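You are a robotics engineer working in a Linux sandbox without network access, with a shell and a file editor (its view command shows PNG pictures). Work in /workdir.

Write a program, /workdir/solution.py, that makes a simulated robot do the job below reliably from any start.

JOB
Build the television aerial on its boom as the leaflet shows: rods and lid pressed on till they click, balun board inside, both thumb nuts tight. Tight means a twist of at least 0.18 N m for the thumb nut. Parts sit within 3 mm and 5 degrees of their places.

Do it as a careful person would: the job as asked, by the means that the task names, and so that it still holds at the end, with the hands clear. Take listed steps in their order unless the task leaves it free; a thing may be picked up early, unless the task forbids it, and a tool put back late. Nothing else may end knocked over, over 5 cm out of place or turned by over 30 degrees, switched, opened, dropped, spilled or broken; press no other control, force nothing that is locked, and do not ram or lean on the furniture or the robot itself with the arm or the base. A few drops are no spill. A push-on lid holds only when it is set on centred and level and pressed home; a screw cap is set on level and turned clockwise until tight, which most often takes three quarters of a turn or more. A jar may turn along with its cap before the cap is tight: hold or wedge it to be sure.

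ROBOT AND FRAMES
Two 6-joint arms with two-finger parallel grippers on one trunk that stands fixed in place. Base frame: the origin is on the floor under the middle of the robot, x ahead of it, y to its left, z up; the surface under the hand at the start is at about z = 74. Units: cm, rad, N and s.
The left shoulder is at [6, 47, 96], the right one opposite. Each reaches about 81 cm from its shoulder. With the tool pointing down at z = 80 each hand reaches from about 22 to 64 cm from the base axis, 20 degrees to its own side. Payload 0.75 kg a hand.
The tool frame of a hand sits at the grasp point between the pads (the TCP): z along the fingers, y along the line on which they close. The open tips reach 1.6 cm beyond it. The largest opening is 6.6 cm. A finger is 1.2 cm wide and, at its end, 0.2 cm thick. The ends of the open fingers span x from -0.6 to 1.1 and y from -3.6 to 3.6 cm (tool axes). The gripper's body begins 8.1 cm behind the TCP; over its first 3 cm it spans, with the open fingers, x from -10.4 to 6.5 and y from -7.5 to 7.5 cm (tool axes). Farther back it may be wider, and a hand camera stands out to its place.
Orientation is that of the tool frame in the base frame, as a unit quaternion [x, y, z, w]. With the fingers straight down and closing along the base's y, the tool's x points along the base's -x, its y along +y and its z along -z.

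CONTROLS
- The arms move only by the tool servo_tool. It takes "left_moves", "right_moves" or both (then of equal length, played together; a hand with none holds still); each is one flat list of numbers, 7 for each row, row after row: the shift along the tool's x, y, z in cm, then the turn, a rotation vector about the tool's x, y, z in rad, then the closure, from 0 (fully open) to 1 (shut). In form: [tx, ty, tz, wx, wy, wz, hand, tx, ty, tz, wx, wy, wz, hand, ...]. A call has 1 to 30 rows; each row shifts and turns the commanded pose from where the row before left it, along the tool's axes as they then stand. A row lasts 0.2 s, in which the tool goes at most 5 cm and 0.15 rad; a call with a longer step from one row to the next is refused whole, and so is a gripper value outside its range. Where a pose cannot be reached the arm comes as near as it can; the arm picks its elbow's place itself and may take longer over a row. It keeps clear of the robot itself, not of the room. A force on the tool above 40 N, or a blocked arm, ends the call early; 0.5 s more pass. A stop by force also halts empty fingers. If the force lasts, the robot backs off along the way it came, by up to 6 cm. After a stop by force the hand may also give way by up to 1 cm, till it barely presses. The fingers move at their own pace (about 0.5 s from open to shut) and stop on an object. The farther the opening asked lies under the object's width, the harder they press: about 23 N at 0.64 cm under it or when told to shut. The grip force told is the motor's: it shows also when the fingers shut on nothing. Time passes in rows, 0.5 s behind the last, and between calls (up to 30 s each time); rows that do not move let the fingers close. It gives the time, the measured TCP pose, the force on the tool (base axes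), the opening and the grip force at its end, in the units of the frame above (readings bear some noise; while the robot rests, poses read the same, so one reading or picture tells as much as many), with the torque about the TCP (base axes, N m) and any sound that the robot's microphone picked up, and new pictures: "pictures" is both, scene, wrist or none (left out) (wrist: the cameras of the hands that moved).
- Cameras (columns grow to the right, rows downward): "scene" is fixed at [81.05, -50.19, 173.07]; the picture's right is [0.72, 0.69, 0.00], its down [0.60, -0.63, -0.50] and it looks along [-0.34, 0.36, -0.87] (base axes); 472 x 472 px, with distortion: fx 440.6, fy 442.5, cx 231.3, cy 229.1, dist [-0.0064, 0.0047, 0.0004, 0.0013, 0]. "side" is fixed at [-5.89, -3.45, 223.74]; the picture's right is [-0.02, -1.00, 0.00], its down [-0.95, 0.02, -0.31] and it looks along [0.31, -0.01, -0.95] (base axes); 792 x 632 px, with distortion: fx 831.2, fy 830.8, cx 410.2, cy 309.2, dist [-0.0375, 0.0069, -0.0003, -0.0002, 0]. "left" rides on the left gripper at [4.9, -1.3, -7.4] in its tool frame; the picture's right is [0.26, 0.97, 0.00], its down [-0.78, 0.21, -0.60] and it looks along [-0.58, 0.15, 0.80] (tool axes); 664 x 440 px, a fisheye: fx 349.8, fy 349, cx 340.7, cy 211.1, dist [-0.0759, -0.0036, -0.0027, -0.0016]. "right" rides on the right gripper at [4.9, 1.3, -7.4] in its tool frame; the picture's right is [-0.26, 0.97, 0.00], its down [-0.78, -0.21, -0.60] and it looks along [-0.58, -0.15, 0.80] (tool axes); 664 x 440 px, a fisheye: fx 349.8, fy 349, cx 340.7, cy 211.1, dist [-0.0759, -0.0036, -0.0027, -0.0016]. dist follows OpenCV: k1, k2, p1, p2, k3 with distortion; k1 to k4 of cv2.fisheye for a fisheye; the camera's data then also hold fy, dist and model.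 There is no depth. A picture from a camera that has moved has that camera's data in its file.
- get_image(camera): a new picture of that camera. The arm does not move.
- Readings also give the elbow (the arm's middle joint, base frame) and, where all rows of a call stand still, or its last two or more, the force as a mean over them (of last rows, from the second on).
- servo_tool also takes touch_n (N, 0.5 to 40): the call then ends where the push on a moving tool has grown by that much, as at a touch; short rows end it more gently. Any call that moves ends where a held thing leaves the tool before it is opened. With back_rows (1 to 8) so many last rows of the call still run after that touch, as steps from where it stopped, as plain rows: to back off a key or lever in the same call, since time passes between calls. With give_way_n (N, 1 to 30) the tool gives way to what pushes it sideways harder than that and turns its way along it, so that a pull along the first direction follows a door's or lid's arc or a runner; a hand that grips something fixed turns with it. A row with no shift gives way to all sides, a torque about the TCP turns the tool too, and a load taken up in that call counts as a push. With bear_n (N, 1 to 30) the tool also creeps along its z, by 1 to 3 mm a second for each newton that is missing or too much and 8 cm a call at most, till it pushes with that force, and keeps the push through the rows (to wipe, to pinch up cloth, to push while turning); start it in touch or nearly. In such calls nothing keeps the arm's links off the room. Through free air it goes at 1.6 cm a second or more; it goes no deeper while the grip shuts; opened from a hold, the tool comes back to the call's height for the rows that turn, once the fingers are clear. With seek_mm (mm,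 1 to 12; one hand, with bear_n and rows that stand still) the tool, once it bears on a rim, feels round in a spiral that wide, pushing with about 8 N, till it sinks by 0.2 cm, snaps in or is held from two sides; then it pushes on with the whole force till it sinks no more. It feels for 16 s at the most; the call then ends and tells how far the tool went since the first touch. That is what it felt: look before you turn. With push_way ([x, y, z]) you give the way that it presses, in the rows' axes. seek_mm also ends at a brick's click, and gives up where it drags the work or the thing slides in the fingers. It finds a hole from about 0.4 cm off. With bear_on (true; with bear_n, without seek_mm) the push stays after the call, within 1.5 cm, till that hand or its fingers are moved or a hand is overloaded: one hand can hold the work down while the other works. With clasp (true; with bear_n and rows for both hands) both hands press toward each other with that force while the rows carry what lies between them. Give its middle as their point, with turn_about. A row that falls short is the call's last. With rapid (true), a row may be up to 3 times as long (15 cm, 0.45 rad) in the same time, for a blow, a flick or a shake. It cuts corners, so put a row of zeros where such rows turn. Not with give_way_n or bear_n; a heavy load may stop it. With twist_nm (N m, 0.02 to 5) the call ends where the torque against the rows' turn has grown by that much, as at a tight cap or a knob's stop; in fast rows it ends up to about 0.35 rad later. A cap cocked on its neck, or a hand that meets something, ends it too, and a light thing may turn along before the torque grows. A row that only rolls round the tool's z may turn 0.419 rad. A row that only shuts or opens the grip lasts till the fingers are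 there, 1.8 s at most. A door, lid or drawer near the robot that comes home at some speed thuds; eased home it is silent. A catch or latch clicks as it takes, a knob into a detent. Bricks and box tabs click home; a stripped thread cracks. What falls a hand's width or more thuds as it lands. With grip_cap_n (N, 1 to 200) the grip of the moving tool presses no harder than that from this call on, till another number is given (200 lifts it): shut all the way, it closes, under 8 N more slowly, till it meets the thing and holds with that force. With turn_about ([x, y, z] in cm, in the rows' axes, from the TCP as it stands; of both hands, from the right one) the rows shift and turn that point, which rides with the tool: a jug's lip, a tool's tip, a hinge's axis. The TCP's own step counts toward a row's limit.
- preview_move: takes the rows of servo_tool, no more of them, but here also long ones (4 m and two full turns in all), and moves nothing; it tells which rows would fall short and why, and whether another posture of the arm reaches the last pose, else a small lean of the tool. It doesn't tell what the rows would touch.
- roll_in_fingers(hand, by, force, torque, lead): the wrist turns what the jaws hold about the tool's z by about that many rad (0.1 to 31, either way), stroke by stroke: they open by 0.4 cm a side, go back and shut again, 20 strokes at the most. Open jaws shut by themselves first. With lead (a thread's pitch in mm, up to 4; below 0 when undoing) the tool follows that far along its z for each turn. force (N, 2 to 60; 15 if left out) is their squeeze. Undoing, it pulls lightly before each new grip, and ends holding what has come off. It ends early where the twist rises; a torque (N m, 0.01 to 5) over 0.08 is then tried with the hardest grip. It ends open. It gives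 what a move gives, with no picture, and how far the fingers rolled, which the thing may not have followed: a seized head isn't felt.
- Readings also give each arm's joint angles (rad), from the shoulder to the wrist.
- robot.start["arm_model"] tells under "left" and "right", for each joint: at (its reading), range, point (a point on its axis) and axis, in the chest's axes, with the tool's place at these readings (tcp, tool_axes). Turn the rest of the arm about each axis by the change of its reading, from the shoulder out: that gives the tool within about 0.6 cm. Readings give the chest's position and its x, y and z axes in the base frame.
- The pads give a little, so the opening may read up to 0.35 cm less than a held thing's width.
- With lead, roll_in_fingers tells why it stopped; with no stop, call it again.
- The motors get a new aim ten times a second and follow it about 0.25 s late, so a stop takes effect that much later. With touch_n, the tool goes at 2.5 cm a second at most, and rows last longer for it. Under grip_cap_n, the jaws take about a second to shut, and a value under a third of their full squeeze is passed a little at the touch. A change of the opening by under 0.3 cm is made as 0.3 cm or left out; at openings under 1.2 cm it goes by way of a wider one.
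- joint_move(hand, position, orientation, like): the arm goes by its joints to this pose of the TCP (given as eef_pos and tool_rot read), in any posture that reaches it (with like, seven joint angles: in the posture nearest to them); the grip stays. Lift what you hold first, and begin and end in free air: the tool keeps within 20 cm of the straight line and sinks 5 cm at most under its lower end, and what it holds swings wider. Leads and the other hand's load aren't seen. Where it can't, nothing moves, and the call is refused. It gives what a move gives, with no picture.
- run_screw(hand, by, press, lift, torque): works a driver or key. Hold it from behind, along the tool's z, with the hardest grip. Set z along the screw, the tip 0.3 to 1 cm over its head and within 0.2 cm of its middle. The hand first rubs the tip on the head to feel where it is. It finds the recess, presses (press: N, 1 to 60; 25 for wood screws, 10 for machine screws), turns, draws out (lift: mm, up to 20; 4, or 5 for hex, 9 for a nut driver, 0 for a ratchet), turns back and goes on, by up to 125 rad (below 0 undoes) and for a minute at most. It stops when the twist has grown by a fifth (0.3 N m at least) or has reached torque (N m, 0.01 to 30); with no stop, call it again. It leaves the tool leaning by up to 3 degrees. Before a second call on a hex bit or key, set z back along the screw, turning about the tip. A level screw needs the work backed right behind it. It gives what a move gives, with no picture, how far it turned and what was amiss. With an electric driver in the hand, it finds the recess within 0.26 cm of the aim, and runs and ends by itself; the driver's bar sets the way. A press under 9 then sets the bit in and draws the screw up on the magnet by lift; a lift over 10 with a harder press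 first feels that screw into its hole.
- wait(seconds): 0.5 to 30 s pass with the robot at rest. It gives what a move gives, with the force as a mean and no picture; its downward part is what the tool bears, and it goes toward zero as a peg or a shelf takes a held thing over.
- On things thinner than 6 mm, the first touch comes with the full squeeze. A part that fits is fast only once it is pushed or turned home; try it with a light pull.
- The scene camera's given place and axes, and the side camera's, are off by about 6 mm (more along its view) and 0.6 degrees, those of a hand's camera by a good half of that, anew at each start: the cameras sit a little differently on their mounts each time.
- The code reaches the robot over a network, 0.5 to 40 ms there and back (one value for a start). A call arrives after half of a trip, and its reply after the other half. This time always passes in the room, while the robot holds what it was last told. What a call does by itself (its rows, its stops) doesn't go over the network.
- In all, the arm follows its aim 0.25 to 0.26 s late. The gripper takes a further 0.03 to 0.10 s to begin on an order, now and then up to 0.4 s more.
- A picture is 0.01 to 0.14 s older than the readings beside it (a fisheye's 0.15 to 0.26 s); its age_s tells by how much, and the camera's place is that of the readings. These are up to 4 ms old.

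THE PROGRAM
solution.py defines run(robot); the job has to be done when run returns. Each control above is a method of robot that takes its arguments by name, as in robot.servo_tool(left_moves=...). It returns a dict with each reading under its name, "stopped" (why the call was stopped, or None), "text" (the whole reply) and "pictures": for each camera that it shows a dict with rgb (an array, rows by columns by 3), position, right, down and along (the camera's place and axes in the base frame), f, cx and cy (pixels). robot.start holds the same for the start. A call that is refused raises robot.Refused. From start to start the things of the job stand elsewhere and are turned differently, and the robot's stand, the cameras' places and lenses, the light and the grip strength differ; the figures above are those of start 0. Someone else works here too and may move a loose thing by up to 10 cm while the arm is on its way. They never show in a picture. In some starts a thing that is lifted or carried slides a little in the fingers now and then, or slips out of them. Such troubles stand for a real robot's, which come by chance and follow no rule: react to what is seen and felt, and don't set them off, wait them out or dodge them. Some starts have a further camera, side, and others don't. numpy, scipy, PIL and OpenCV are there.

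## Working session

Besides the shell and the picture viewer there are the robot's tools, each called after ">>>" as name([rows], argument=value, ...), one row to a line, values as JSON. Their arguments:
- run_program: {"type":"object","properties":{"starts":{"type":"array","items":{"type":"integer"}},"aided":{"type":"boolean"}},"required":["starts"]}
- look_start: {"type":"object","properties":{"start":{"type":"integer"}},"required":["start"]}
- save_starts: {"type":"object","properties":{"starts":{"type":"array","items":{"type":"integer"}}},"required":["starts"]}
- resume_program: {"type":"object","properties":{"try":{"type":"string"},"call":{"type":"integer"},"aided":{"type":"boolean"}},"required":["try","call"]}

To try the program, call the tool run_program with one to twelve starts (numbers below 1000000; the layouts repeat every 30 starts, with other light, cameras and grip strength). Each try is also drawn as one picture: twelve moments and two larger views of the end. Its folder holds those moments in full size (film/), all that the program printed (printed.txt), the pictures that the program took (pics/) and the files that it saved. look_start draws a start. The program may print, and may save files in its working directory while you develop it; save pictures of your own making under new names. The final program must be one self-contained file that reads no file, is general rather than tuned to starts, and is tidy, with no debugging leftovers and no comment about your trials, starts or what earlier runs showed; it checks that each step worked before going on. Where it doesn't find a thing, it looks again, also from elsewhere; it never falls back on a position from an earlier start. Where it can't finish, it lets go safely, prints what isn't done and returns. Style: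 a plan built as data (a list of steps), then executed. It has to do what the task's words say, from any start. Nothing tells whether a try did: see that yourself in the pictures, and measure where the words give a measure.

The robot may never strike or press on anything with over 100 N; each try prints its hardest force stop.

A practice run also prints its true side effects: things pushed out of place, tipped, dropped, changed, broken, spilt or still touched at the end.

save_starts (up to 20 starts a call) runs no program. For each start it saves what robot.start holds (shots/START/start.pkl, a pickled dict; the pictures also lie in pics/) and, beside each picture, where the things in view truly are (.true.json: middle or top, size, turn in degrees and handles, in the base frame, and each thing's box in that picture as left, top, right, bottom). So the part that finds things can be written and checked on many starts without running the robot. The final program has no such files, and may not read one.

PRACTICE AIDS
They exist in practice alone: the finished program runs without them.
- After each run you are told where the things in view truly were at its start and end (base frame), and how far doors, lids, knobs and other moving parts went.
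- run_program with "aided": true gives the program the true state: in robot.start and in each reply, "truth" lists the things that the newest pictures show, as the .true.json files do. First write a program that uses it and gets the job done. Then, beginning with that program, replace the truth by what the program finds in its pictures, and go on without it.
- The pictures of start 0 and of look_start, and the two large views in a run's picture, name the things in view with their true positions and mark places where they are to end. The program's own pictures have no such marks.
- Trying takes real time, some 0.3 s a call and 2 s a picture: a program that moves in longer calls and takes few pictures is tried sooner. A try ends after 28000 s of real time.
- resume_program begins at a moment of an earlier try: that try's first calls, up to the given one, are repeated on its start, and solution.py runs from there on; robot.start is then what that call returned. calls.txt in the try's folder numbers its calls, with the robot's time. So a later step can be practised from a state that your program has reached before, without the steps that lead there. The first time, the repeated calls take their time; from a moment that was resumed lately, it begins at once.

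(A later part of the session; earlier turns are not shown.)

```bash
cd /workdir && wc -l src/*.py && cat mk.py && cat src/a_geom.py src/b_shape.py src/c_things.py
```

```text
   111 src/a_geom.py
   125 src/b_shape.py
   214 src/c_things.py
   153 src/d_view.py
   121 src/e_fit.py
   268 src/f_arm.py
   314 src/g_plan.py
   268 src/h_spot.py
   203 src/i_bench.py
   483 src/j_work.py
    22 src/k_run.py
  2282 total
#!/usr/bin/env python3
import sys,glob
src=''.join(open(f).read() for f in sorted(glob.glob('/workdir/src/*.py')))
if len(sys.argv)>1:
    src+=open('/workdir/dev/harness.py').read()+'\n'+''.join(open(f).read() for f in sys.argv[1:])
compile(src,'solution.py','exec'); open('/workdir/solution.py','w').write(src); print(len(src.splitlines()),'lines')
import functools
import itertools
from collections import Counter, namedtuple

import cv2
import numpy as np
from scipy.sparse import csr_matrix
from scipy.sparse.csgraph import dijkstra
from scipy.spatial import ConvexHull
from scipy.spatial.transform import Rotation

# ------------------------------------------------------------------ geometry
# Units are cm, rad and N. A pose is a 4 x 4 matrix; most helpers also take stacks of them.

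X, Y, Z = np.eye(3)
DEG = np.pi / 180


def unit(v):
    v = np.asarray(v, float)
    return v / np.maximum(np.linalg.norm(v, axis=-1, keepdims=True), 1e-12)


def norm(v):
    return np.linalg.norm(v, axis=-1)


def ramp(x, a, b):
    """Goes from 0 at a to 1 at b."""
    return np.clip((x - a) / (b - a), 0, 1)


def rot(w):
    w = np.asarray(w, float)
    return Rotation.from_rotvec(w.reshape(-1, 3)).as_matrix().reshape(w.shape + (3,))


def rotvec(R):
    return Rotation.from_matrix(R.reshape(-1, 3, 3)).as_rotvec().reshape(R.shape[:-1])


def pose(p=(0, 0, 0), R=np.eye(3)):
    T = np.zeros(np.broadcast_shapes(np.shape(p)[:-1], np.shape(R)[:-2]) + (4, 4))
    T[..., :3, 3], T[..., :3, :3], T[..., 3, 3] = p, R, 1
    return T


def turn(axis, angle):
    return pose(R=rot(np.multiply.outer(angle, axis)))


def frame(p, y, z):
    """The pose at p with this z axis, and its y axis as near to y as can be."""
    z = unit(z)
    x = unit(np.cross(y, z))
    return pose(p, np.column_stack([x, np.cross(z, x), z]))


def inv(T):
    back = np.swapaxes(T[..., :3, :3], -1, -2)
    return pose(-(back @ T[..., :3, 3:])[..., 0], back)


def carry(T, points):
    """The points, given in the frame T, in the frame that T is given in."""
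    points = np.asarray(points, float)
    moved = np.atleast_2d(points) @ np.swapaxes(T[..., :3, :3], -1, -2) + T[..., None, :3, 3]
    return moved[..., 0, :] if points.ndim == 1 else moved


def shifted(T, d):
    return pose(T[..., :3, 3] + d, T[..., :3, :3])


def raised(T, height):
    return shifted(T, np.multiply.outer(height, Z))


def exp6(d):
    return pose(d[..., :3], rot(d[..., 3:]))


def log6(T):
    return np.concatenate([T[..., :3, 3], rotvec(T[..., :3, :3])], axis=-1)


def gap(A, B):
    """Distance and angle between two poses."""
    d = log6(inv(A) @ B)
    return norm(d[..., :3]), norm(d[..., 3:])


def blend(A, B, t):
    return A @ exp6(np.multiply.outer(t, log6(inv(A) @ B)))


def angle(a, b):
    return np.arccos(np.clip((unit(a) * unit(b)).sum(-1), -1, 1))


def adjoint(T):
    """Takes a small motion in T's frame to the frame that T is given in."""
    A = np.zeros((6, 6))
    A[:3, :3] = A[3:, 3:] = T[:3, :3]
    A[:3, 3:] = np.cross(T[:3, 3], T[:3, :3].T).T
    return A


def spread(cm, degrees):
    """A pose's covariance, from its doubt along and about its own axes."""
    return np.diag(np.r_[np.ones(3) * cm, np.ones(3) * degrees * DEG] ** 2)

# -------------------------------------------------------------------- shapes

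COLOURS = ['blue', 'unblue', 'orange', 'red', 'yellow', 'green', 'metal', 'black', 'grey', 'hole', 'tin']
Piece = namedtuple('Piece', 'corners colour step hole')


def solid(corners, colour, step=0.25, hole=False):
    return Piece(np.array(corners, float), colour, step, hole)


def box(x, y, z, colour, step=0.25):
    """Each side is a pair of limits, or a length centred on zero."""
    sides = [s if np.ndim(s) else (-s / 2, s / 2) for s in (x, y, z)]
    return solid(list(itertools.product(*sides)), colour, step)


def cylinder(a, b, radius, colour, step=0.4, sides=16, hole=False):
    axis = unit(np.subtract(b, a))
    T = frame(a, X if abs(axis[0]) < 0.9 else Y, axis)
    t = np.arange(sides) * 2 * np.pi / sides
    ring = radius * (np.outer(np.cos(t), T[:3, 0]) + np.outer(np.sin(t), T[:3, 1]))
    return solid(np.vstack([ring + a, ring + b]), colour, step, hole)


def bore(centre, radius, out=Z):
    """The mouth of a round hole, drawn as a dark disc on its face."""
    return cylinder(np.add(centre, -0.05 * out), np.add(centre, 0.01 * out), radius, 'hole', hole=True)


class Solid:
    """A union of convex pieces."""

    def __init__(self, pieces):
        self.pieces, self.hulls = pieces, [ConvexHull(piece.corners) for piece in pieces]
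        planes = [h.equations[np.unique(h.equations.round(3) + 0.0, axis=0, return_index=True)[1]] for h in self.hulls]
        self.planes, self.first = np.vstack(planes), np.cumsum([0] + [len(p) for p in planes[:-1]])
        self.corners = np.vstack([p.corners for p in pieces])
        self.low, self.high = self.corners.min(0), self.corners.max(0)
        self.centre = (self.low + self.high) / 2
        self.radius = norm(self.corners - self.centre).max()

    def cloud(self):
        """The corners, and points along the edges between them."""
        ends = np.vstack([p.corners[np.roll(h.simplices, k, 1)[:, :2]] for p, h in zip(self.pieces, self.hulls) for k in range(3)])
        points = np.vstack([self.corners, np.linspace(ends[:, 0], ends[:, 1], 9).reshape(-1, 3)])
        return points[np.unique((points / 1.2).round(), axis=0, return_index=True)[1]]

    def depths(self, points):
        """How far each point lies outside each piece (negative inside)."""
        return np.maximum.reduceat(points @ self.planes[:, :3].T + self.planes[:, 3], self.first, axis=1)

    def clearance(self, points, most=1.5):
        near = points[(np.abs(points - self.centre) < self.high - self.centre + most).all(1)]
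        return self.depths(near).min(initial=most)

    def hides(self, eye, points, grow=0.0):
        """Which of the lines from the eye to the points pass through the solid."""
        start = self.planes[:, :3] @ eye + self.planes[:, 3] - grow
        slope = (points - eye) @ self.planes[:, :3].T
        slope[np.abs(slope) < 1e-9] = 1e-9
        t = -start / slope
        enter = np.maximum.reduceat(np.where(slope < 0, t, 0.0), self.first, axis=1)
        leave = np.minimum.reduceat(np.where(slope > 0, t, 1.0), self.first, axis=1)
        return (np.maximum(enter, 0) < np.minimum(leave, 1)).any(1)


class Shape(Solid):
    """A solid with coloured points sampled on its edges and faces."""

    def __init__(self, pieces):
        super().__init__(pieces)
        edges, faces = [], []
        for k, (hull, piece) in enumerate(zip(self.hulls, pieces)):
            edges += self.edge_samples(hull, piece, k)
            faces += self.face_samples(hull, piece, k)
        self.colours = np.array([COLOURS.index(p.colour) for p in pieces])
        edges, faces = np.array(edges), np.array(faces)
        p, n1, n2, own = edges[:, :3], edges[:, 6:9], edges[:, 9:12], edges[:, 12].astype(int)
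        disc = np.array([piece.hole for piece in pieces])[own]
        seam = (self.depths(p + 0.04 * n1 - 0.02 * n2).min(1) < 0) | (self.depths(p + 0.04 * n2 - 0.02 * n1).min(1) < 0)
        edges = edges[np.where(disc, self.depths(p).min(1) > -0.01, ~seam)]
        faces = faces[self.depths(faces[:, :3] + 0.03 * faces[:, 3:6]).min(1) > 0]
        self.edge, self.tangent, self.side1, self.side2 = np.split(edges[:, :12], 4, axis=1)
        self.edge_colour = self.colours[edges[:, 12].astype(int)]
        self.spacing = edges[:, 13]
        self.sharp = (self.side1 * self.side2).sum(1) < 0.5
        self.face, self.normal = faces[:, :3], faces[:, 3:6]
        self.face_colour, self.area = self.colours[faces[:, 6].astype(int)], faces[:, 7]
        self.middle = self.area @ self.face / self.area.sum()
        points = np.vstack([self.corners, self.edge, self.face])
        self.cloud = points[np.unique((points / 0.4).round(), axis=0, return_index=True)[1]]

    @staticmethod
    def edge_samples(hull, piece, k):
        rows = []
        for f, (corners, neighbours) in enumerate(zip(hull.simplices, hull.neighbors)):
            for i, g in enumerate(neighbours):
                n1, n2 = hull.equations[[f, g], :3]
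                if g > f and n1 @ n2 < 0.9999:
                    a, b = piece.corners[np.delete(corners, i)]
                    n = max(1, round(norm(b - a) / piece.step))
                    rows += [np.r_[a + (b - a) * (j + 0.5) / n, unit(b - a), n1, n2, k, norm(b - a) / n]
                             for j in range(n)]
        return rows

    @staticmethod
    def face_samples(hull, piece, k):
        a, b, c = piece.corners[hull.simplices].transpose(1, 0, 2)
        area = np.cumsum(np.linalg.norm(np.cross(b - a, c - a), axis=1) / 2)
        i = np.arange(max(2, int(area[-1] / (1.5 * piece.step) ** 2))) + 0.5
        t = np.searchsorted(area, i / len(i) * area[-1])
        u, v = np.sqrt(i * 0.7549 % 1)[:, None], (i * 0.5698 % 1)[:, None]
        p = a[t] + u * (b[t] - a[t]) + u * v * (c[t] - b[t])
        return list(np.column_stack([p, hull.equations[t, :3], np.tile([k, area[-1] / len(t)], (len(t), 1))]))

    def outline(self, eye):
        """The edge points in sight from the eye, and which of them lie on a piece's rim."""
        look = eye - self.edge
        f1, f2 = (look * self.side1).sum(1) > 0, (look * self.side2).sum(1) > 0
        index = np.flatnonzero((f1 != f2) | (f1 & f2 & self.sharp))
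        index = index[~self.hides(eye, self.edge[index] + 0.03 * unit(look[index]), -0.004)]
        return index, (f1 != f2)[index]



# -------------------------------------------------------------------- things
# Each part is drawn as it stands on the boom: x along the boom, z up, its lowest point at z = 0.

BOARD_TOP, BOARD_SIZE, BOARD_THICK = 74.8, np.array([90.0, 34.0]), 0.8
BOOM_TOP, FOOT = 8.7, ((-20, 17), (-4, 4), (0, 0.95))
HOLES = -25.55 + 4.6 * np.arange(8)
STUDS = (17.0, 25.7)
OPENING = 6.6
LEAFLET_WIDTH, LEAFLET_SLOPE = 42.3, np.array([0, 15.0, 26.0])


def sides(a, b):
    """The limits from a to b, and their mirror image."""
    return [(a, b), (-b, -a)]


def board_shape():
    return Shape([box(*BOARD_SIZE, (-BOARD_THICK, 0), 'blue', 1.5)])


def border_shape():
    """Bands on either side of the board's edge, by which it is first found in a picture."""
    (x, y), z = BOARD_SIZE / 2, (-0.1, 0)
    return Shape([strip for a, b, colour in ((-2.5, 0, 'blue'), (0, 2.5, 'unblue')) for strip in
                  [box(2 * x, s, z, colour, 1.2) for s in sides(y + a, y + b)]
                  + [box(s, 2 * y - 5, z, colour, 1.2) for s in sides(x + a, x + b)]])


def boom_shape():
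    tube = (BOOM_TOP - 1.5, BOOM_TOP)
    return Shape([box(54.55, 1.5, tube, 'metal', 0.6), box(*FOOT, 'grey', 0.9)]
                 + [box(x, 1.5, tube, 'black', 0.4) for x in sides(27.275, 27.6)]
                 + [box((x - 1, x + 1), 1.45, (FOOT[2][1], tube[0]), 'black', 0.6) for x in (-13.9, 9.9)]
                 + [bore((x, 0, BOOM_TOP), 0.26) for x in HOLES]
                 + [cylinder((x, 0, BOOM_TOP), (x, 0, 10.5), 0.25, 'metal', 0.25) for x in STUDS])


def leaflet_shape():
    """The leaflet with its prop and a little room around them; the origin is the middle of its lower edge."""
    side = [-0.6 * Y, LEAFLET_SLOPE + [0, -0.3, 0.6], LEAFLET_SLOPE + Y, (LEAFLET_SLOPE[1] + 2) * Y]
    return Shape([solid([p + s * (LEAFLET_WIDTH / 2 + 0.8) * X for p in side for s in (-1, 1)], 'grey', 1.0)])


def rod_shape(length, colour):
    leg = (1.3, 0), (1.3, 1.4), (0.8, 1.4), (0.8, 0.2), (1.0, 0)
    return Shape([box(1.8, 2.57, (1.4, 3.1), colour), cylinder((0, -length / 2, 2.3), (0, length / 2, 2.3), 0.4, 'metal'),
                  cylinder(0.9 * Z, 1.4 * Z, 0.22, colour, sides=8)]
                 + [solid([(x, s * y, z) for x in (-0.9, 0.9) for y, z in leg], colour) for s in (-1, 1)])


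def nut_shape():
    return Shape([cylinder((0, 0, 1.68), (0, 0, 3.4), 1.28, 'red', 0.3, 24),
                  cylinder((0, 0, 0), (0, 0, 1.68), 0.9, 'red', 0.3, 20), bore((0, 0, 0), 0.28, -Z)])


def balun_shape():
    return Shape([box(3.5, 4.3, (0, 0.18), 'green'), box(2.0, 2.6, (0.18, 2.2), 'tin')])


def walls(outer, inner, z, colour):
    (x, y), (u, v) = outer, inner
    return [box(s, 2 * y, z, colour) for s in sides(u, x)] + [box(2 * u, s, z, colour) for s in sides(v, y)]


def lid_shape():
    return Shape([box(5.0, 5.8, (2.3, 2.6), 'yellow')] + walls((2.5, 2.9), (2.33, 2.73), (0, 2.3), 'yellow'))


def dipole_shape():
    floor, ledge, top = 1.7, 2.12, 2.8
    pieces = [box(5.0, 5.8, (1.3, floor), 'grey'), box((2.5, 5.7), 2.6, (1.3, 1.8), 'grey'), bore((4.45, 0, 1.8), 0.33)]
    pieces += [box((-2.5, 5.7), y, (0, 1.3), 'grey') for y in sides(0.8, 1.3)]
    for outer, z in (((2.5, 2.9), (floor, ledge)), ((2.165, 2.565), (ledge, top))):
        pieces += walls(outer, (1.87, 2.285), z, 'grey')
    for s in (-1, 1):
        bend = [(1.43 * np.cos(t), s * (9.6 + 1.43 * np.sin(t)), 1.7) for t in np.linspace(0, np.pi, 6)]
        loop = [(1.43, s * 2.9, 1.7)] + bend + [(-1.43, s * 2.9, 1.7)]
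        pieces += [cylinder(a, b, 0.28, 'metal', 0.5, 12) for a, b in zip(loop, loop[1:])]
    return Shape(pieces)


def reflector_shape():
    return Shape([box(1.76, 2.55, (5.45, 10.9), 'black', 0.3), box((0.88, 5.47), 2.55, (5.45, 6.04), 'black', 0.3),
                  bore((4.3, 0, 6.04), 0.33)]
                 + [box((-1.2, 2.3), y, (0, 5.45), 'black', 0.3) for y in sides(0.8, 1.275)]
                 + [cylinder((0, s * 1.275, z), (0, s * 12, z), 0.39, 'metal', 0.6)
                    for s in (-1, 1) for z in (0.45, 3.12, 7.15, 9.55)])


def finger_blades(width):
    tip = [(x, y, 1.6) for x in (-0.14, 0.86) for y in (0.015, 0.17)]
    root = [(x, y, -4.0) for x, y in ((-2.05, 0.52), (1.92, 0.6), (1.98, 2.58), (-2.05, 2.0))]
    return [solid((np.array(tip + root) + width / 2 * Y) * [1, s, 1], 'grey', 0.3) for s in (-1, 1)]


def finger_roots(width):
    side = (-2.1, -3.8), (1.95, -3.75), (2.5, -4.3), (2.85, -5.0), (2.85, -5.8), (2.2, -6.6), (2.0, -8.2), (-2.9, -8.2), (-2.9, -6)
    corners = np.array([(x, y + width / 2, z) for x, z in side for y in (0.55, 2.95)])
    return [solid(corners * [1, s, 1], 'grey', 1.0) for s in (-1, 1)]


@functools.cache
def hand_solid(width):
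    """The fingers, the rail, the bracket on one side of it, the camera on the other, and the wrist."""
    bracket = (-9.8, -9.3), (-12.1, -12.5), (-8.1, -14.7), (-3.5, -14), (-3.5, -9.3)
    camera = (6.5, 1.3, -8.1), (5.6, 2.6, -7.1), (2, 2.6, -7.1), (2, 2.8, -10.8), (6.5, 2.8, -10.8)
    return Solid(finger_blades(width) + finger_roots(width)
                 + [box((-2.7, 2.4), 15.2, (-10.6, -7.8), 'grey'), cylinder(-9 * Z, -23 * Z, 4.4, 'grey', sides=8),
                    solid([(x, y, z) for x, z in bracket for y in (-2.5, 2.5)], 'grey'),
                    solid([(x, s * y, z) for x, y, z in camera for s in (-1, 1)], 'grey')])


# A pinch: the point between the fingers, their closing line, the width there, how far the tips reach past the point,
# a penalty, the most lean at which the part may be fitted from this hold (None: only carried), and the tips' middle.
# A grasp: the tool's pose in the part's frame; where the fingers come askew, they turn the part by skew as they shut.
FINGERTIP, MAKESHIFT = np.array([0.36, 0, 1.6]), 3
Pinch = namedtuple('Pinch', 'point line width past penalty lean tip', defaults=[None, FINGERTIP])
Grasp = namedtuple('Grasp', 'T width opening penalty lean skew', defaults=[0])


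class Kind:
    """A sort of part: its shape, how often it looks the same in a turn, the heights over its seat at which it may catch
    on the way down, which way is down as it commonly lies and as it may lie after a fall, and how it can be held."""

    def __init__(self, name, shape, folds, gates, downs, odd_downs, pinches):
        self.name, self.shape, self.folds, self.gates, self.pinches = name, shape, folds, gates, pinches
        self.rests, self.common = [self.resting(unit(down)) for down in downs + odd_downs], len(downs)

    def resting(self, down):
        T = turn(unit(np.cross(down, -Z) + 1e-9 * Y), angle(down, -Z))
        x, y, _ = carry(T, self.shape.middle)
        return shifted(T, [-x, -y, -carry(T, self.shape.corners)[:, 2].min()])

    def attitudes(self, rest, step):
        """The rest at all headings that look different, so many degrees apart."""
        return turn(Z, np.arange(0, 360 / (self.folds if abs(rest[2, 2]) > 0.99 else 1), step) * DEG) @ rest

    def look_alikes(self, T, gaze):
        """Where a part that seems to lie at T may lie instead: on any of its rests, square to T and on the same line of sight."""
        along, heart = T[:3, 1 if abs(T[2, 1]) < 0.7 else 0], self.shape.middle * Z
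        poses = turn(Z, np.arctan2(along[1], along[0])) @ np.concatenate([self.attitudes(rest, 90) for rest in self.rests])
        poses = poses[(np.abs(poses[:, :3, 1] @ T[:3, 1]) > 0.7) | (self.shape.radius < 5)]
        seen, hearts = carry(T, heart), carry(poses, heart)
        hearts_seen = seen + np.outer(hearts[:, 2] + ground(seen) - seen[2], gaze / gaze[2])
        return shifted(poses, (hearts_seen - hearts) * [1, 1, 0])

    def lies_oddly(self, T):
        return np.argmin([angle(T[2, :3], rest[2, :3]) for rest in self.rests]) >= self.common

    def twin(self, T, like):
        """Of the poses in which the part looks as at T, the one that is turned least from like."""
        twins = T @ turn(Z, np.arange(0, 360, 1 if self.folds > 2 else 360 / self.folds) * DEG)
        return twins[gap(like, twins)[1].argmin()]

    def cores(self):
        """For each rest, points just under the faces that show from above, as many of each colour, and their colours."""
        shape, cores = self.shape, []
        for T in self.rests:
            up = T[2, :3]
            shown = shape.area * np.maximum(shape.normal @ up + 0.4, 0) * (shape.face_colour != COLOURS.index('hole'))
            shown *= ~shape.hides(shape.centre + 200 * up, shape.face + 0.1 * shape.normal)
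            area = np.cumsum(shown / (np.bincount(shape.face_colour, shown)[shape.face_colour] + 0.5))
            i = np.searchsorted(area, (np.arange(60) + 0.5) / 60 * area[-1])
            cores.append((shape.face[i] - 0.1 * shape.normal[i], shape.face_colour[i]))
        return cores

    def grasps(self):
        """The tool's poses in the part's frame, from all round each pinch, that leave the rest of the part free."""
        found = {}
        for point, line, width, past, penalty, lean, tip in self.pinches:
            opening = min(OPENING, round(width + (1.4 if width > 1 else 0.9), 1))
            base = frame(point, line, Z if abs(line[1]) > 0.9 else Y)
            for T in base @ turn(Y, np.arange(0, 360, 10) * DEG):
                for T in T @ turn(Z, [0, np.pi]) @ pose(past * Z - tip):
                    points = carry(inv(T), self.shape.cloud)
                    proud = points[np.abs(points[:, 1]) > width / 2 + 0.05]
                    if min(hand_solid(opening).clearance(points), hand_solid(width).clearance(proud)) > 0.19:
                        for twin in turn(Z, np.arange(self.folds) * 2 * np.pi / self.folds) @ T:
                            found.setdefault(tuple(twin.round(3).ravel()), Grasp(twin, width, opening, penalty, lean))
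        return list(found.values())


def rod_kind(name, length, colour):
    return Kind(name, rod_shape(length, colour), 2, [1.3, 0.68], [-Z, X, Z], [],
                [Pinch((0, 0, 2.35), X, 1.8, 0.5, 0, 42), Pinch((0, 0, 1.1), Y, 2.6, 0.35, 0),
                 Pinch((0, 0, 1.1), Y, 2.6, 0.15, 1), Pinch((0.55, 0, 0.9), Y, 2.6, 0.3, 1)]
                + [Pinch((0, y, 2.3), rot(roll * DEG * Y) @ X, 0.8, past, y + abs(np.sin(2 * roll * DEG)) + 8 * (0.45 - past))
                   for y in (3.0, 4.5, length / 2 - 1.1) for roll in range(0, 180, 15) for past in (0.45, 0.28)])


SHORT_ROD, LONG_ROD = rod_kind('short rod', 12.5, 'orange'), rod_kind('long rod', 14.8, 'black')
NUT = Kind('thumb nut', nut_shape(), 12, [1.2], [-Z, X, Z], [],
           [Pinch((0, 0, 2.5), Y, 2.56, 0.7, 0, 1, 1.6 * Z), Pinch((0, 0, 2.5), Y, 2.56, 0.45, 0.2),
            Pinch((0, 0, 2.5), Y, 2.56, 0.25, 2.5), Pinch((0, 0, 1.7), Z, 3.4, 0.45, MAKESHIFT)])
LID = Kind('lid', lid_shape(), 2, [0.6], [-Z], [Z, X, Y],
           [Pinch((0, 0, 1.7), Y, 5.8, 0.6, 1, 22), Pinch((0, 0, 1.7), X, 5.0, 0.6, 0),
            Pinch((0, 0, 1.3), Y, 5.8, 0.4, 2.5), Pinch((0, 0, 1.3), X, 5.0, 0.4, 1.5)]
           + [Pinch((x, y, 1.3), Z, 2.6, 0.7, MAKESHIFT) for x, y in ((2.35, 0), (0, 2.75))])
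BALUN = Kind('balun board', balun_shape(), 2, [0.95], [-Z, Z, (2.02, 0, 0.75), (0, 2.02, 0.85)], [],
             [Pinch((0, 0, 1.55), X, 2.0, 0.4, 0, 22), Pinch((0, 0, 1.55), Y, 2.6, 0.4, 0, 22),
              Pinch((0, 0, 0.1), X, 3.5, 0.5, 2), Pinch((0, 0, 0.1), Y, 4.3, 0.5, 2), Pinch((0, 0, 1.1), Z, 2.2, 0.2, MAKESHIFT)])
DIPOLE = Kind('dipole', dipole_shape(), 1, [1.7], [-Z], [Z, -X],
              [Pinch((4.2, 0, 1.1), Y, 2.6, 0.5, 0, 32)] + [Pinch((0, y, 1.7), X, 5.0, 0.3, 1.5) for y in (-2.35, 2.35)]
              + [Pinch((0, y, 1.7), X, 3.42, 0.45, 2 + abs(y) / 2) for y in (-8.5, -5.5, 5.5, 8.5)])
REFLECTOR = Kind('reflector', reflector_shape(), 1, [5.45, 1.8], [-Z], [Z, -X, (5.45, 0, -3.17), (4.86, 0, 4.59)],
                 [Pinch((0, 0, 9.9), X, 1.8, 0.7, 0, 22), Pinch((0, 0, 8.35), Y, 2.6, 0.3, 2), Pinch((0, 0, 4.7), Y, 2.6, 0.3, 2)]
                 + [Pinch((0, y, z), Z, width, 0.45, 2 + abs(y) / 3) for y in (-7, -3, 3, 7) for z, width in ((1.8, 3.5), (8.35, 3.2))])
KINDS = [REFLECTOR, DIPOLE, LID, BALUN, NUT, SHORT_ROD, LONG_ROD]
BOARD, BORDER, BOOM, LEAFLET = board_shape(), border_shape(), boom_shape(), leaflet_shape()
ROBOT_BODY = Solid([box((-40, 17.5), 160, (60, 83.3), 'grey')] + [box((-8, 20), y, (83, 89), 'grey') for y in sides(37, 57)])
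```

```bash
cd /workdir && cat src/d_view.py src/e_fit.py
```

```text
# ------------------------------------------------------------------ pictures


def sample(image, uv):
    """The image's values at these (fractional) pixels."""
    flat = np.asarray(uv, np.float32).reshape(-1, 2)
    padded = np.zeros((-(-max(len(flat), 1) // 256) * 256, 2), np.float32)
    padded[:len(flat)] = flat
    values = cv2.remap(image, padded.reshape(-1, 256, 2), None, cv2.INTER_LINEAR, borderMode=cv2.BORDER_REPLICATE)
    return values.reshape(len(padded), -1)[:len(flat)].reshape(np.shape(uv)[:-1] + image.shape[2:])


def camera_pose(picture):
    return frame(picture['position'], picture['down'], picture['along'])


def colour_maps(rgb):
    """How well each pixel suits each of the colours, from 0 to 1: for sure, and if it is washed out or tinted."""
    hsv = cv2.cvtColor(cv2.GaussianBlur(rgb, (0, 0), 0.7).astype(np.float32) / 255, cv2.COLOR_RGB2HSV)
    h, s, v = hsv.transpose(2, 0, 1)

    def hue(middle, full, none):
        return ramp(np.abs((h - middle + 180) % 360 - 180), none, full)

    blue = hue(213, 15, 30) * ramp(s, 0.13, 0.26)
    table = hue(40, 12, 22) * ramp(s, 0.06, 0.14) * ramp(s, 0.55, 0.45)
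    dull = ramp(s, 0.32, 0.2) * (1 - blue)
    white = ramp(v, 0.72, 0.85) * dull * (1 - table * ramp(v, 0.97, 0.9))
    plain = np.maximum(dull * (1 - table), white)
    golden = ramp(h - 16 * ramp(v, 0.35, 0.9) - 7 * ramp(s, 0.6, 0.3), 21, 27)
    green = hue(145, 25, 45) * ramp(s, 0.1, 0.25)
    yellow = hue(50, 25, 40) * golden * ramp(s + 0.25 * ramp(h, 50, 58) * ramp(v, 0.7, 0.85), 0.42, 0.54)
    none = 0 * h
    maps = dict(blue=(blue, none), unblue=(1 - blue, none), hole=(ramp(v, 0.8, 0.5), none),
                orange=(hue(26, 15, 20) * (1 - golden) * ramp(s + 0.2 * ramp(v, 0.9, 1), 0.38, 0.52),
                        hue(32, 16, 24) * ramp(s, 0.1, 0.18) * ramp(v, 0.7, 0.85)),
                red=(hue(0, 7, 12) * ramp(s + 0.15 * ramp(v, 0.7, 0.95), 0.35, 0.55), none),
                yellow=(yellow, np.maximum(hue(70, 26, 36) * ramp(v, 0.5, 0.65), white)),
                green=(green, none),
                metal=(plain * ramp(v, 0.1, 0.25), dull * ramp(v, 0.1, 0.25)), grey=(plain, dull),
                black=(ramp(v, 0.5, 0.3) * np.maximum(ramp(s, 0.4, 0.25), ramp(v, 0.12, 0.06)), 0.6 * dull * ramp(v, 0.78, 0.62)),
                tin=(np.maximum(np.maximum(plain, 0.7 * green), 0.5 - 0.3 * blue), dull))
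    return np.array([maps[name] for name in COLOURS], np.float16).swapaxes(0, 1)


class View:
    """A picture with its lens, its camera's pose, its usable pixels and how well each pixel suits each colour."""

    def __init__(self, picture):
        self.camera = camera_pose(picture)
        self.focal = np.array([picture['f'], picture.get('fy', picture['f'])], float)
        self.centre = np.array([picture['cx'], picture['cy']], float)
        self.dist = np.array(picture.get('dist', np.zeros(5)), float)
        self.fisheye = picture.get('model') == 'fisheye'
        self.rgb = np.asarray(picture['rgb'])
        tone = cv2.GaussianBlur(np.log(self.rgb.astype(np.float32) + 25), (0, 0), 0.6)
        self.tone = 2.0 * tone - 1.2 * tone.mean(2, keepdims=True)
        self.suits = colour_maps(self.rgb)[0].copy()
        self.clear = np.zeros(self.rgb.shape[:2], bool)
        self.clear[4:-4, 4:-4] = True
        if self.fisheye:
            v, u = np.indices(self.clear.shape)
            self.clear &= np.hypot(u - self.centre[0], v - self.centre[1]) < 0.92 * self.focal[0]

    def pixels(self, p):
        """Where points given in the camera's frame fall."""
        k, r = self.dist, np.hypot(p[..., 0], p[..., 1]) + 1e-9
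        if self.fisheye:
            t = np.minimum(np.arctan2(r, p[..., 2]), 1.4)
            bent = t * (1 + np.polyval(np.r_[k[::-1], 0], t * t))
        else:
            t = np.minimum(r / np.maximum(p[..., 2], 1e-3), 1.5)
            bent = t * (1 + k[0] * t ** 2 + k[1] * t ** 4)
        return p[..., :2] * (bent / r)[..., None] * self.focal + self.centre

    def pixel_jacobian(self, p):
        here = self.pixels(p)
        return np.stack([(self.pixels(p + 1e-3 * axis) - here) / 1e-3 for axis in np.eye(3)], axis=-1)

    def rays(self, uv):
        K = np.array([[self.focal[0], 0, self.centre[0]], [0, self.focal[1], self.centre[1]], [0, 0, 1]])
        undistort = cv2.fisheye.undistortPoints if self.fisheye else cv2.undistortPoints
        flat = undistort(np.asarray(uv, float).reshape(-1, 1, 2), K, self.dist)[:, 0]
        return unit(np.column_stack([flat, np.ones(len(flat))]))

    def index(self, uv):
        h, w = self.clear.shape
        return np.clip(uv[..., 1] + 0.5, 0, h - 1).astype(int), np.clip(uv[..., 0] + 0.5, 0, w - 1).astype(int)

    def usable(self, uv):
        return self.clear[self.index(uv)]

    def silhouette(self, pieces, T, margin=0):
        """The pixels that the pieces, at T in the camera's frame, cover."""
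        mask = np.zeros(self.clear.shape, np.uint8)
        for piece in pieces:
            a, b = piece.corners[np.array(np.triu_indices(len(piece.corners), 1))]
            steps = int(np.clip(norm(a - b).max() / 1.5, 1, 30)) if len(piece.corners) < 20 else 0
            p = carry(T, np.linspace(a, b, steps + 1).reshape(-1, 3) if steps else piece.corners)
            p = p[p[:, 2] > 0.25 * norm(p)]
            if len(p) > 2:
                cv2.fillConvexPoly(mask, cv2.convexHull(self.pixels(p).round().astype(np.int32)), 1)
        return cv2.dilate(mask, np.ones((2 * margin + 1,) * 2, np.uint8)) > 0

    def covered(self, things, margin=0):
        """The pixels that the things (shape, pose) cover."""
        return np.any([self.silhouette(shape.pieces, inv(self.camera) @ T, margin) for shape, T in things], axis=0)

    def explained(self, things):
        """The pixels that the things cover and that have their colours."""
        return np.any([self.silhouette([p for p in shape.pieces if p.colour == COLOURS[colour]], inv(self.camera) @ T, 2)
                       & (self.suits[colour] > 0.3) for shape, T in things for colour in set(shape.colours)], axis=0)

    def contrast(self, tone, T, outline, within, step):
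        """How much higher the tone is a step (pixels) inside an outline than outside it; T lies in the camera's frame."""
        uv = self.pixels(carry(T, outline))
        inward = step * unit(self.pixels(carry(T, within)) - uv)
        return (np.clip(sample(tone, uv + inward) - sample(tone, uv - inward), -0.3, 1) * self.usable(uv)).mean(-1)

    def discount(self, board):
        """Washed-out and plain colours tell much on the blue board, but nothing where the table has them too."""
        (h, w), T = self.clear.shape, inv(board) @ self.camera
        rays = self.rays(np.stack(np.meshgrid(np.arange(0, w, 4), np.arange(0, h, 4)), -1)) @ T[:3, :3].T
        hit = T[:2, 3] - rays[:, :2] * T[2, 3] / np.minimum(rays[:, 2:], -1e-3)
        off = cv2.resize((np.abs(hit) > BOARD_SIZE / 2).any(1).reshape(-(-h // 4), -1).astype(np.uint8), (w, h)) > 0
        sure, washed = colour_maps(self.rgb)
        self.suits = np.maximum(sure, washed * np.where(off, 0.5, 0.9).astype(np.float16))
        for name, wide in (('metal', 3.2), ('black', 3.2), ('grey', 3.2), ('tin', 4.0), ('green', 5.5)):
            suits, kernel = self.suits[COLOURS.index(name)], np.ones((int(wide * self.focal[0] / T[2, 3]) | 1,) * 2, np.uint8)
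            suits -= suits * off * cv2.morphologyEx(cv2.blur(suits.astype(np.float32), (5, 5)), cv2.MORPH_OPEN, kernel) / 2

    def edges_across(self, uv, normal, reach, colour, rim, most=4):
        """The likeliest edges on a short line across each point: their offsets and strengths."""
        steps = np.arange(-reach - 3, reach + 4)
        line = uv[:, None] + steps[:, None] * normal[:, None]
        side = 1.5 * (normal[:, ::-1] * [1, -1])[:, None]
        left, middle, right = (sample(self.tone, line + s * side) for s in (-1, 0, 1))
        tone = (left + middle + right) / 3
        across = np.linalg.norm(tone[:, 2:] - tone[:, :-2], axis=2)
        slant = np.linalg.norm(left - right, axis=2)[:, 1:-1]
        a, b, c = across[:, 1:-3], across[:, 2:-2], across[:, 3:-1]
        strength = ramp(b, 0.03, 0.25) ** 0.7 * ramp(slant[:, 2:-2] / (b + 1e-6), 1.2, 0.5) * ((b > a) & (b >= c))
        offset = steps[3:-3] + np.clip(0.5 * (a - c) / np.minimum(a - 2 * b + c, -1e-6), -0.5, 0.5)
        rows, columns = self.index(line)
        suits = self.suits[colour[:, None], rows, columns]
        inside, outside = suits[:, 1:-5], suits[:, 5:-1]
        vivid = np.isin(colour, [COLOURS.index(name) for name in ('orange', 'red', 'green')])[:, None]
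        strength *= (0.15 + 0.85 * inside) * np.where(rim[:, None], 1 - (0.5 + 0.25 * vivid) * outside, 0.5)
        strength *= self.clear[rows, columns][:, 3:-3]
        best = np.argsort(-strength, axis=1)[:, :most]
        return np.take_along_axis(offset, best, 1), np.take_along_axis(strength, best, 1)


# ------------------------------------------------- fitting shapes to pictures

ROUNDING = 0.03  # how far a real, rounded edge may lie from its model


class Belief:
    """A pose that pictures may correct, unless it comes without a covariance."""

    def __init__(self, T, covariance=None):
        self.T, self.prior, self.covariance = T, T, covariance
        self.info = None if covariance is None else np.linalg.inv(covariance)


Sight = namedtuple('Sight', 'view camera shape body')


def relative(sight):
    return inv(sight.camera.T) @ sight.body.T


def colour_score(sight, most=250, mask=None):
    """How many pixels that the shape would fill have its colours, less those that have not."""
    shape, view, T = sight.shape, sight.view, relative(sight)
    every = -(-len(shape.face) // most)
    p = carry(T, shape.face[::every])
    facing = np.maximum(-(p * (shape.normal[::every] @ np.swapaxes(T[..., :3, :3], -1, -2))).sum(-1), 0)
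    pixels = every * shape.area[::every] * facing / norm(p) ** 3 * view.focal[0] ** 2
    rows, columns = view.index(view.pixels(p))
    gain = 2 * view.suits[shape.face_colour[::every], rows, columns].astype(np.float32) - 1
    return (pixels * gain * (view.clear if mask is None else mask)[rows, columns]).sum(-1)


def search(sights, belief, scales=(1, 0.6, 0.35, 0.2), count=250, most=250, worth=30, seed=0):
    """Moves the belief, within its doubt, to where the shapes' colours suit the pictures best."""
    root, random = np.linalg.cholesky(belief.covariance), np.random.default_rng(seed)
    best = np.linalg.solve(root, log6(inv(belief.prior) @ belief.T))
    for scale in scales:
        trials = np.vstack([best, best + scale * random.normal(size=(count, 6))])
        belief.T = belief.prior @ exp6(trials @ root.T)
        score = sum(colour_score(sight, most) for sight in sights) - 0.5 * worth * (trials ** 2).sum(1)
        best = trials[score.argmax()]
    belief.T = belief.prior @ exp6(root @ best)
    return score.max()


def in_sight(sight, points, others):
    """Which points (camera frame) are in the picture and behind neither fingers nor other things."""
    clear = sight.view.usable(sight.view.pixels(points))
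    for other in others:
        if other.view is sight.view and other is not sight and clear.any():
            back = inv(relative(other))
            eye, p = back[:3, 3], carry(back, points)
            along = p - eye
            t = np.clip((along @ (other.shape.centre - eye)) / (along * along).sum(1), 0, 1)
            near = clear & (np.linalg.norm(eye + t[:, None] * along - other.shape.centre, axis=1) < other.shape.radius)
            if near.any():
                clear[near] = ~other.shape.hides(eye, p[near] - 0.15 * unit(along[near]), 0.03)
    return clear


def edge_points(sight, others):
    """The shape's visible edge points: camera frame place, pixel, outward normal in the picture."""
    shape, view, T = sight.shape, sight.view, relative(sight)
    index, rim = shape.outline(inv(T)[:3, 3])
    p = carry(T, shape.edge[index])
    keep = in_sight(sight, p, others)
    index, rim, p = index[keep], rim[keep], p[keep]
    uv, J = view.pixels(p), view.pixel_jacobian(p)
    along = np.einsum('nij,nj->ni', J, shape.tangent[index] @ T[:3, :3].T)
    out = np.einsum('nij,nj->ni', J, (shape.side1[index] + shape.side2[index]) @ T[:3, :3].T)
    normal = unit(along[:, ::-1] * [1, -1])
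    normal *= np.where((normal * out).sum(1) < 0, -1, 1)[:, None]
    weight = np.clip(np.linalg.norm(along, axis=1) * shape.spacing[index] / 6, 0, 1.5)
    return index, rim, p, uv, normal, np.einsum('ni,nij->nj', normal, J), weight


def fit(sights, reaches=(8, 4, 3), covers=(), faith=0.25):
    """Moves the beliefs till the shapes' edges lie on edges of the pictures.

    Gives each sight's share of supported edge points and their number, and leaves on each belief the
    covariance that remains."""
    free = []
    for belief in [b for s in sights for b in (s.camera, s.body)]:
        if belief.info is not None and not any(belief is b for b in free):
            free.append(belief)
    slot = {id(b): slice(6 * k, 6 * k + 6) for k, b in enumerate(free)}
    size, everything = 6 * len(free), list(sights) + list(covers)
    for reach in reaches:
        points = []
        for k, sight in enumerate(sights):
            index, rim, p, uv, normal, slope, weight = edge_points(sight, everything)
            J = np.zeros((len(p), size))
            if id(sight.camera) in slot:
                J[:, slot[id(sight.camera)]] = -np.hstack([slope, np.cross(p, slope)])
            if id(sight.body) in slot:
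                local = slope @ relative(sight)[:3, :3]
                J[:, slot[id(sight.body)]] = np.hstack([local, np.cross(sight.shape.edge[index], local)])
            offset, strength = sight.view.edges_across(uv, normal, reach, sight.shape.edge_colour[index], rim)
            points.append((J, offset, strength, weight, np.full(len(p), k), ROUNDING * sight.view.focal[0] / norm(p)))
        J, offset, strength, weight, owner, slop = map(np.concatenate, zip(*points))
        prior, pull = np.zeros((size, size)), np.zeros(size)
        for b in free:
            prior[slot[id(b)], slot[id(b)]] = b.info
            pull[slot[id(b)]] = b.info @ log6(inv(b.T) @ b.prior)
        step = np.zeros(size)
        for sigma in np.hypot(np.geomspace(0.6 * reach, max(0.65, 0.15 * reach), 8)[:, None], slop):
            share = strength * np.exp(-0.5 * ((offset - (J @ step)[:, None]) / sigma[:, None]) ** 2)
            share /= share.sum(1, keepdims=True) + 0.08
            trust = weight * faith / np.maximum(sigma, 1.0) ** 2
            H = J.T @ (J * (trust * share.sum(1))[:, None]) + prior
            step = np.linalg.solve(H, J.T @ (trust * (share * offset).sum(1)) + pull)
        for b in free:
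            b.T = b.T @ exp6(step[slot[id(b)]])
    covariance = np.linalg.inv(H)
    for b in free:
        b.covariance = covariance[slot[id(b)], slot[id(b)]]
    hit = (strength * (np.abs(offset - (J @ step)[:, None]) < 1 + slop[:, None])).max(1) > 0.15
    total = np.bincount(owner, weight, len(sights))
    return np.bincount(owner, weight * hit, len(sights)) / np.maximum(total, 1e-6), total
```

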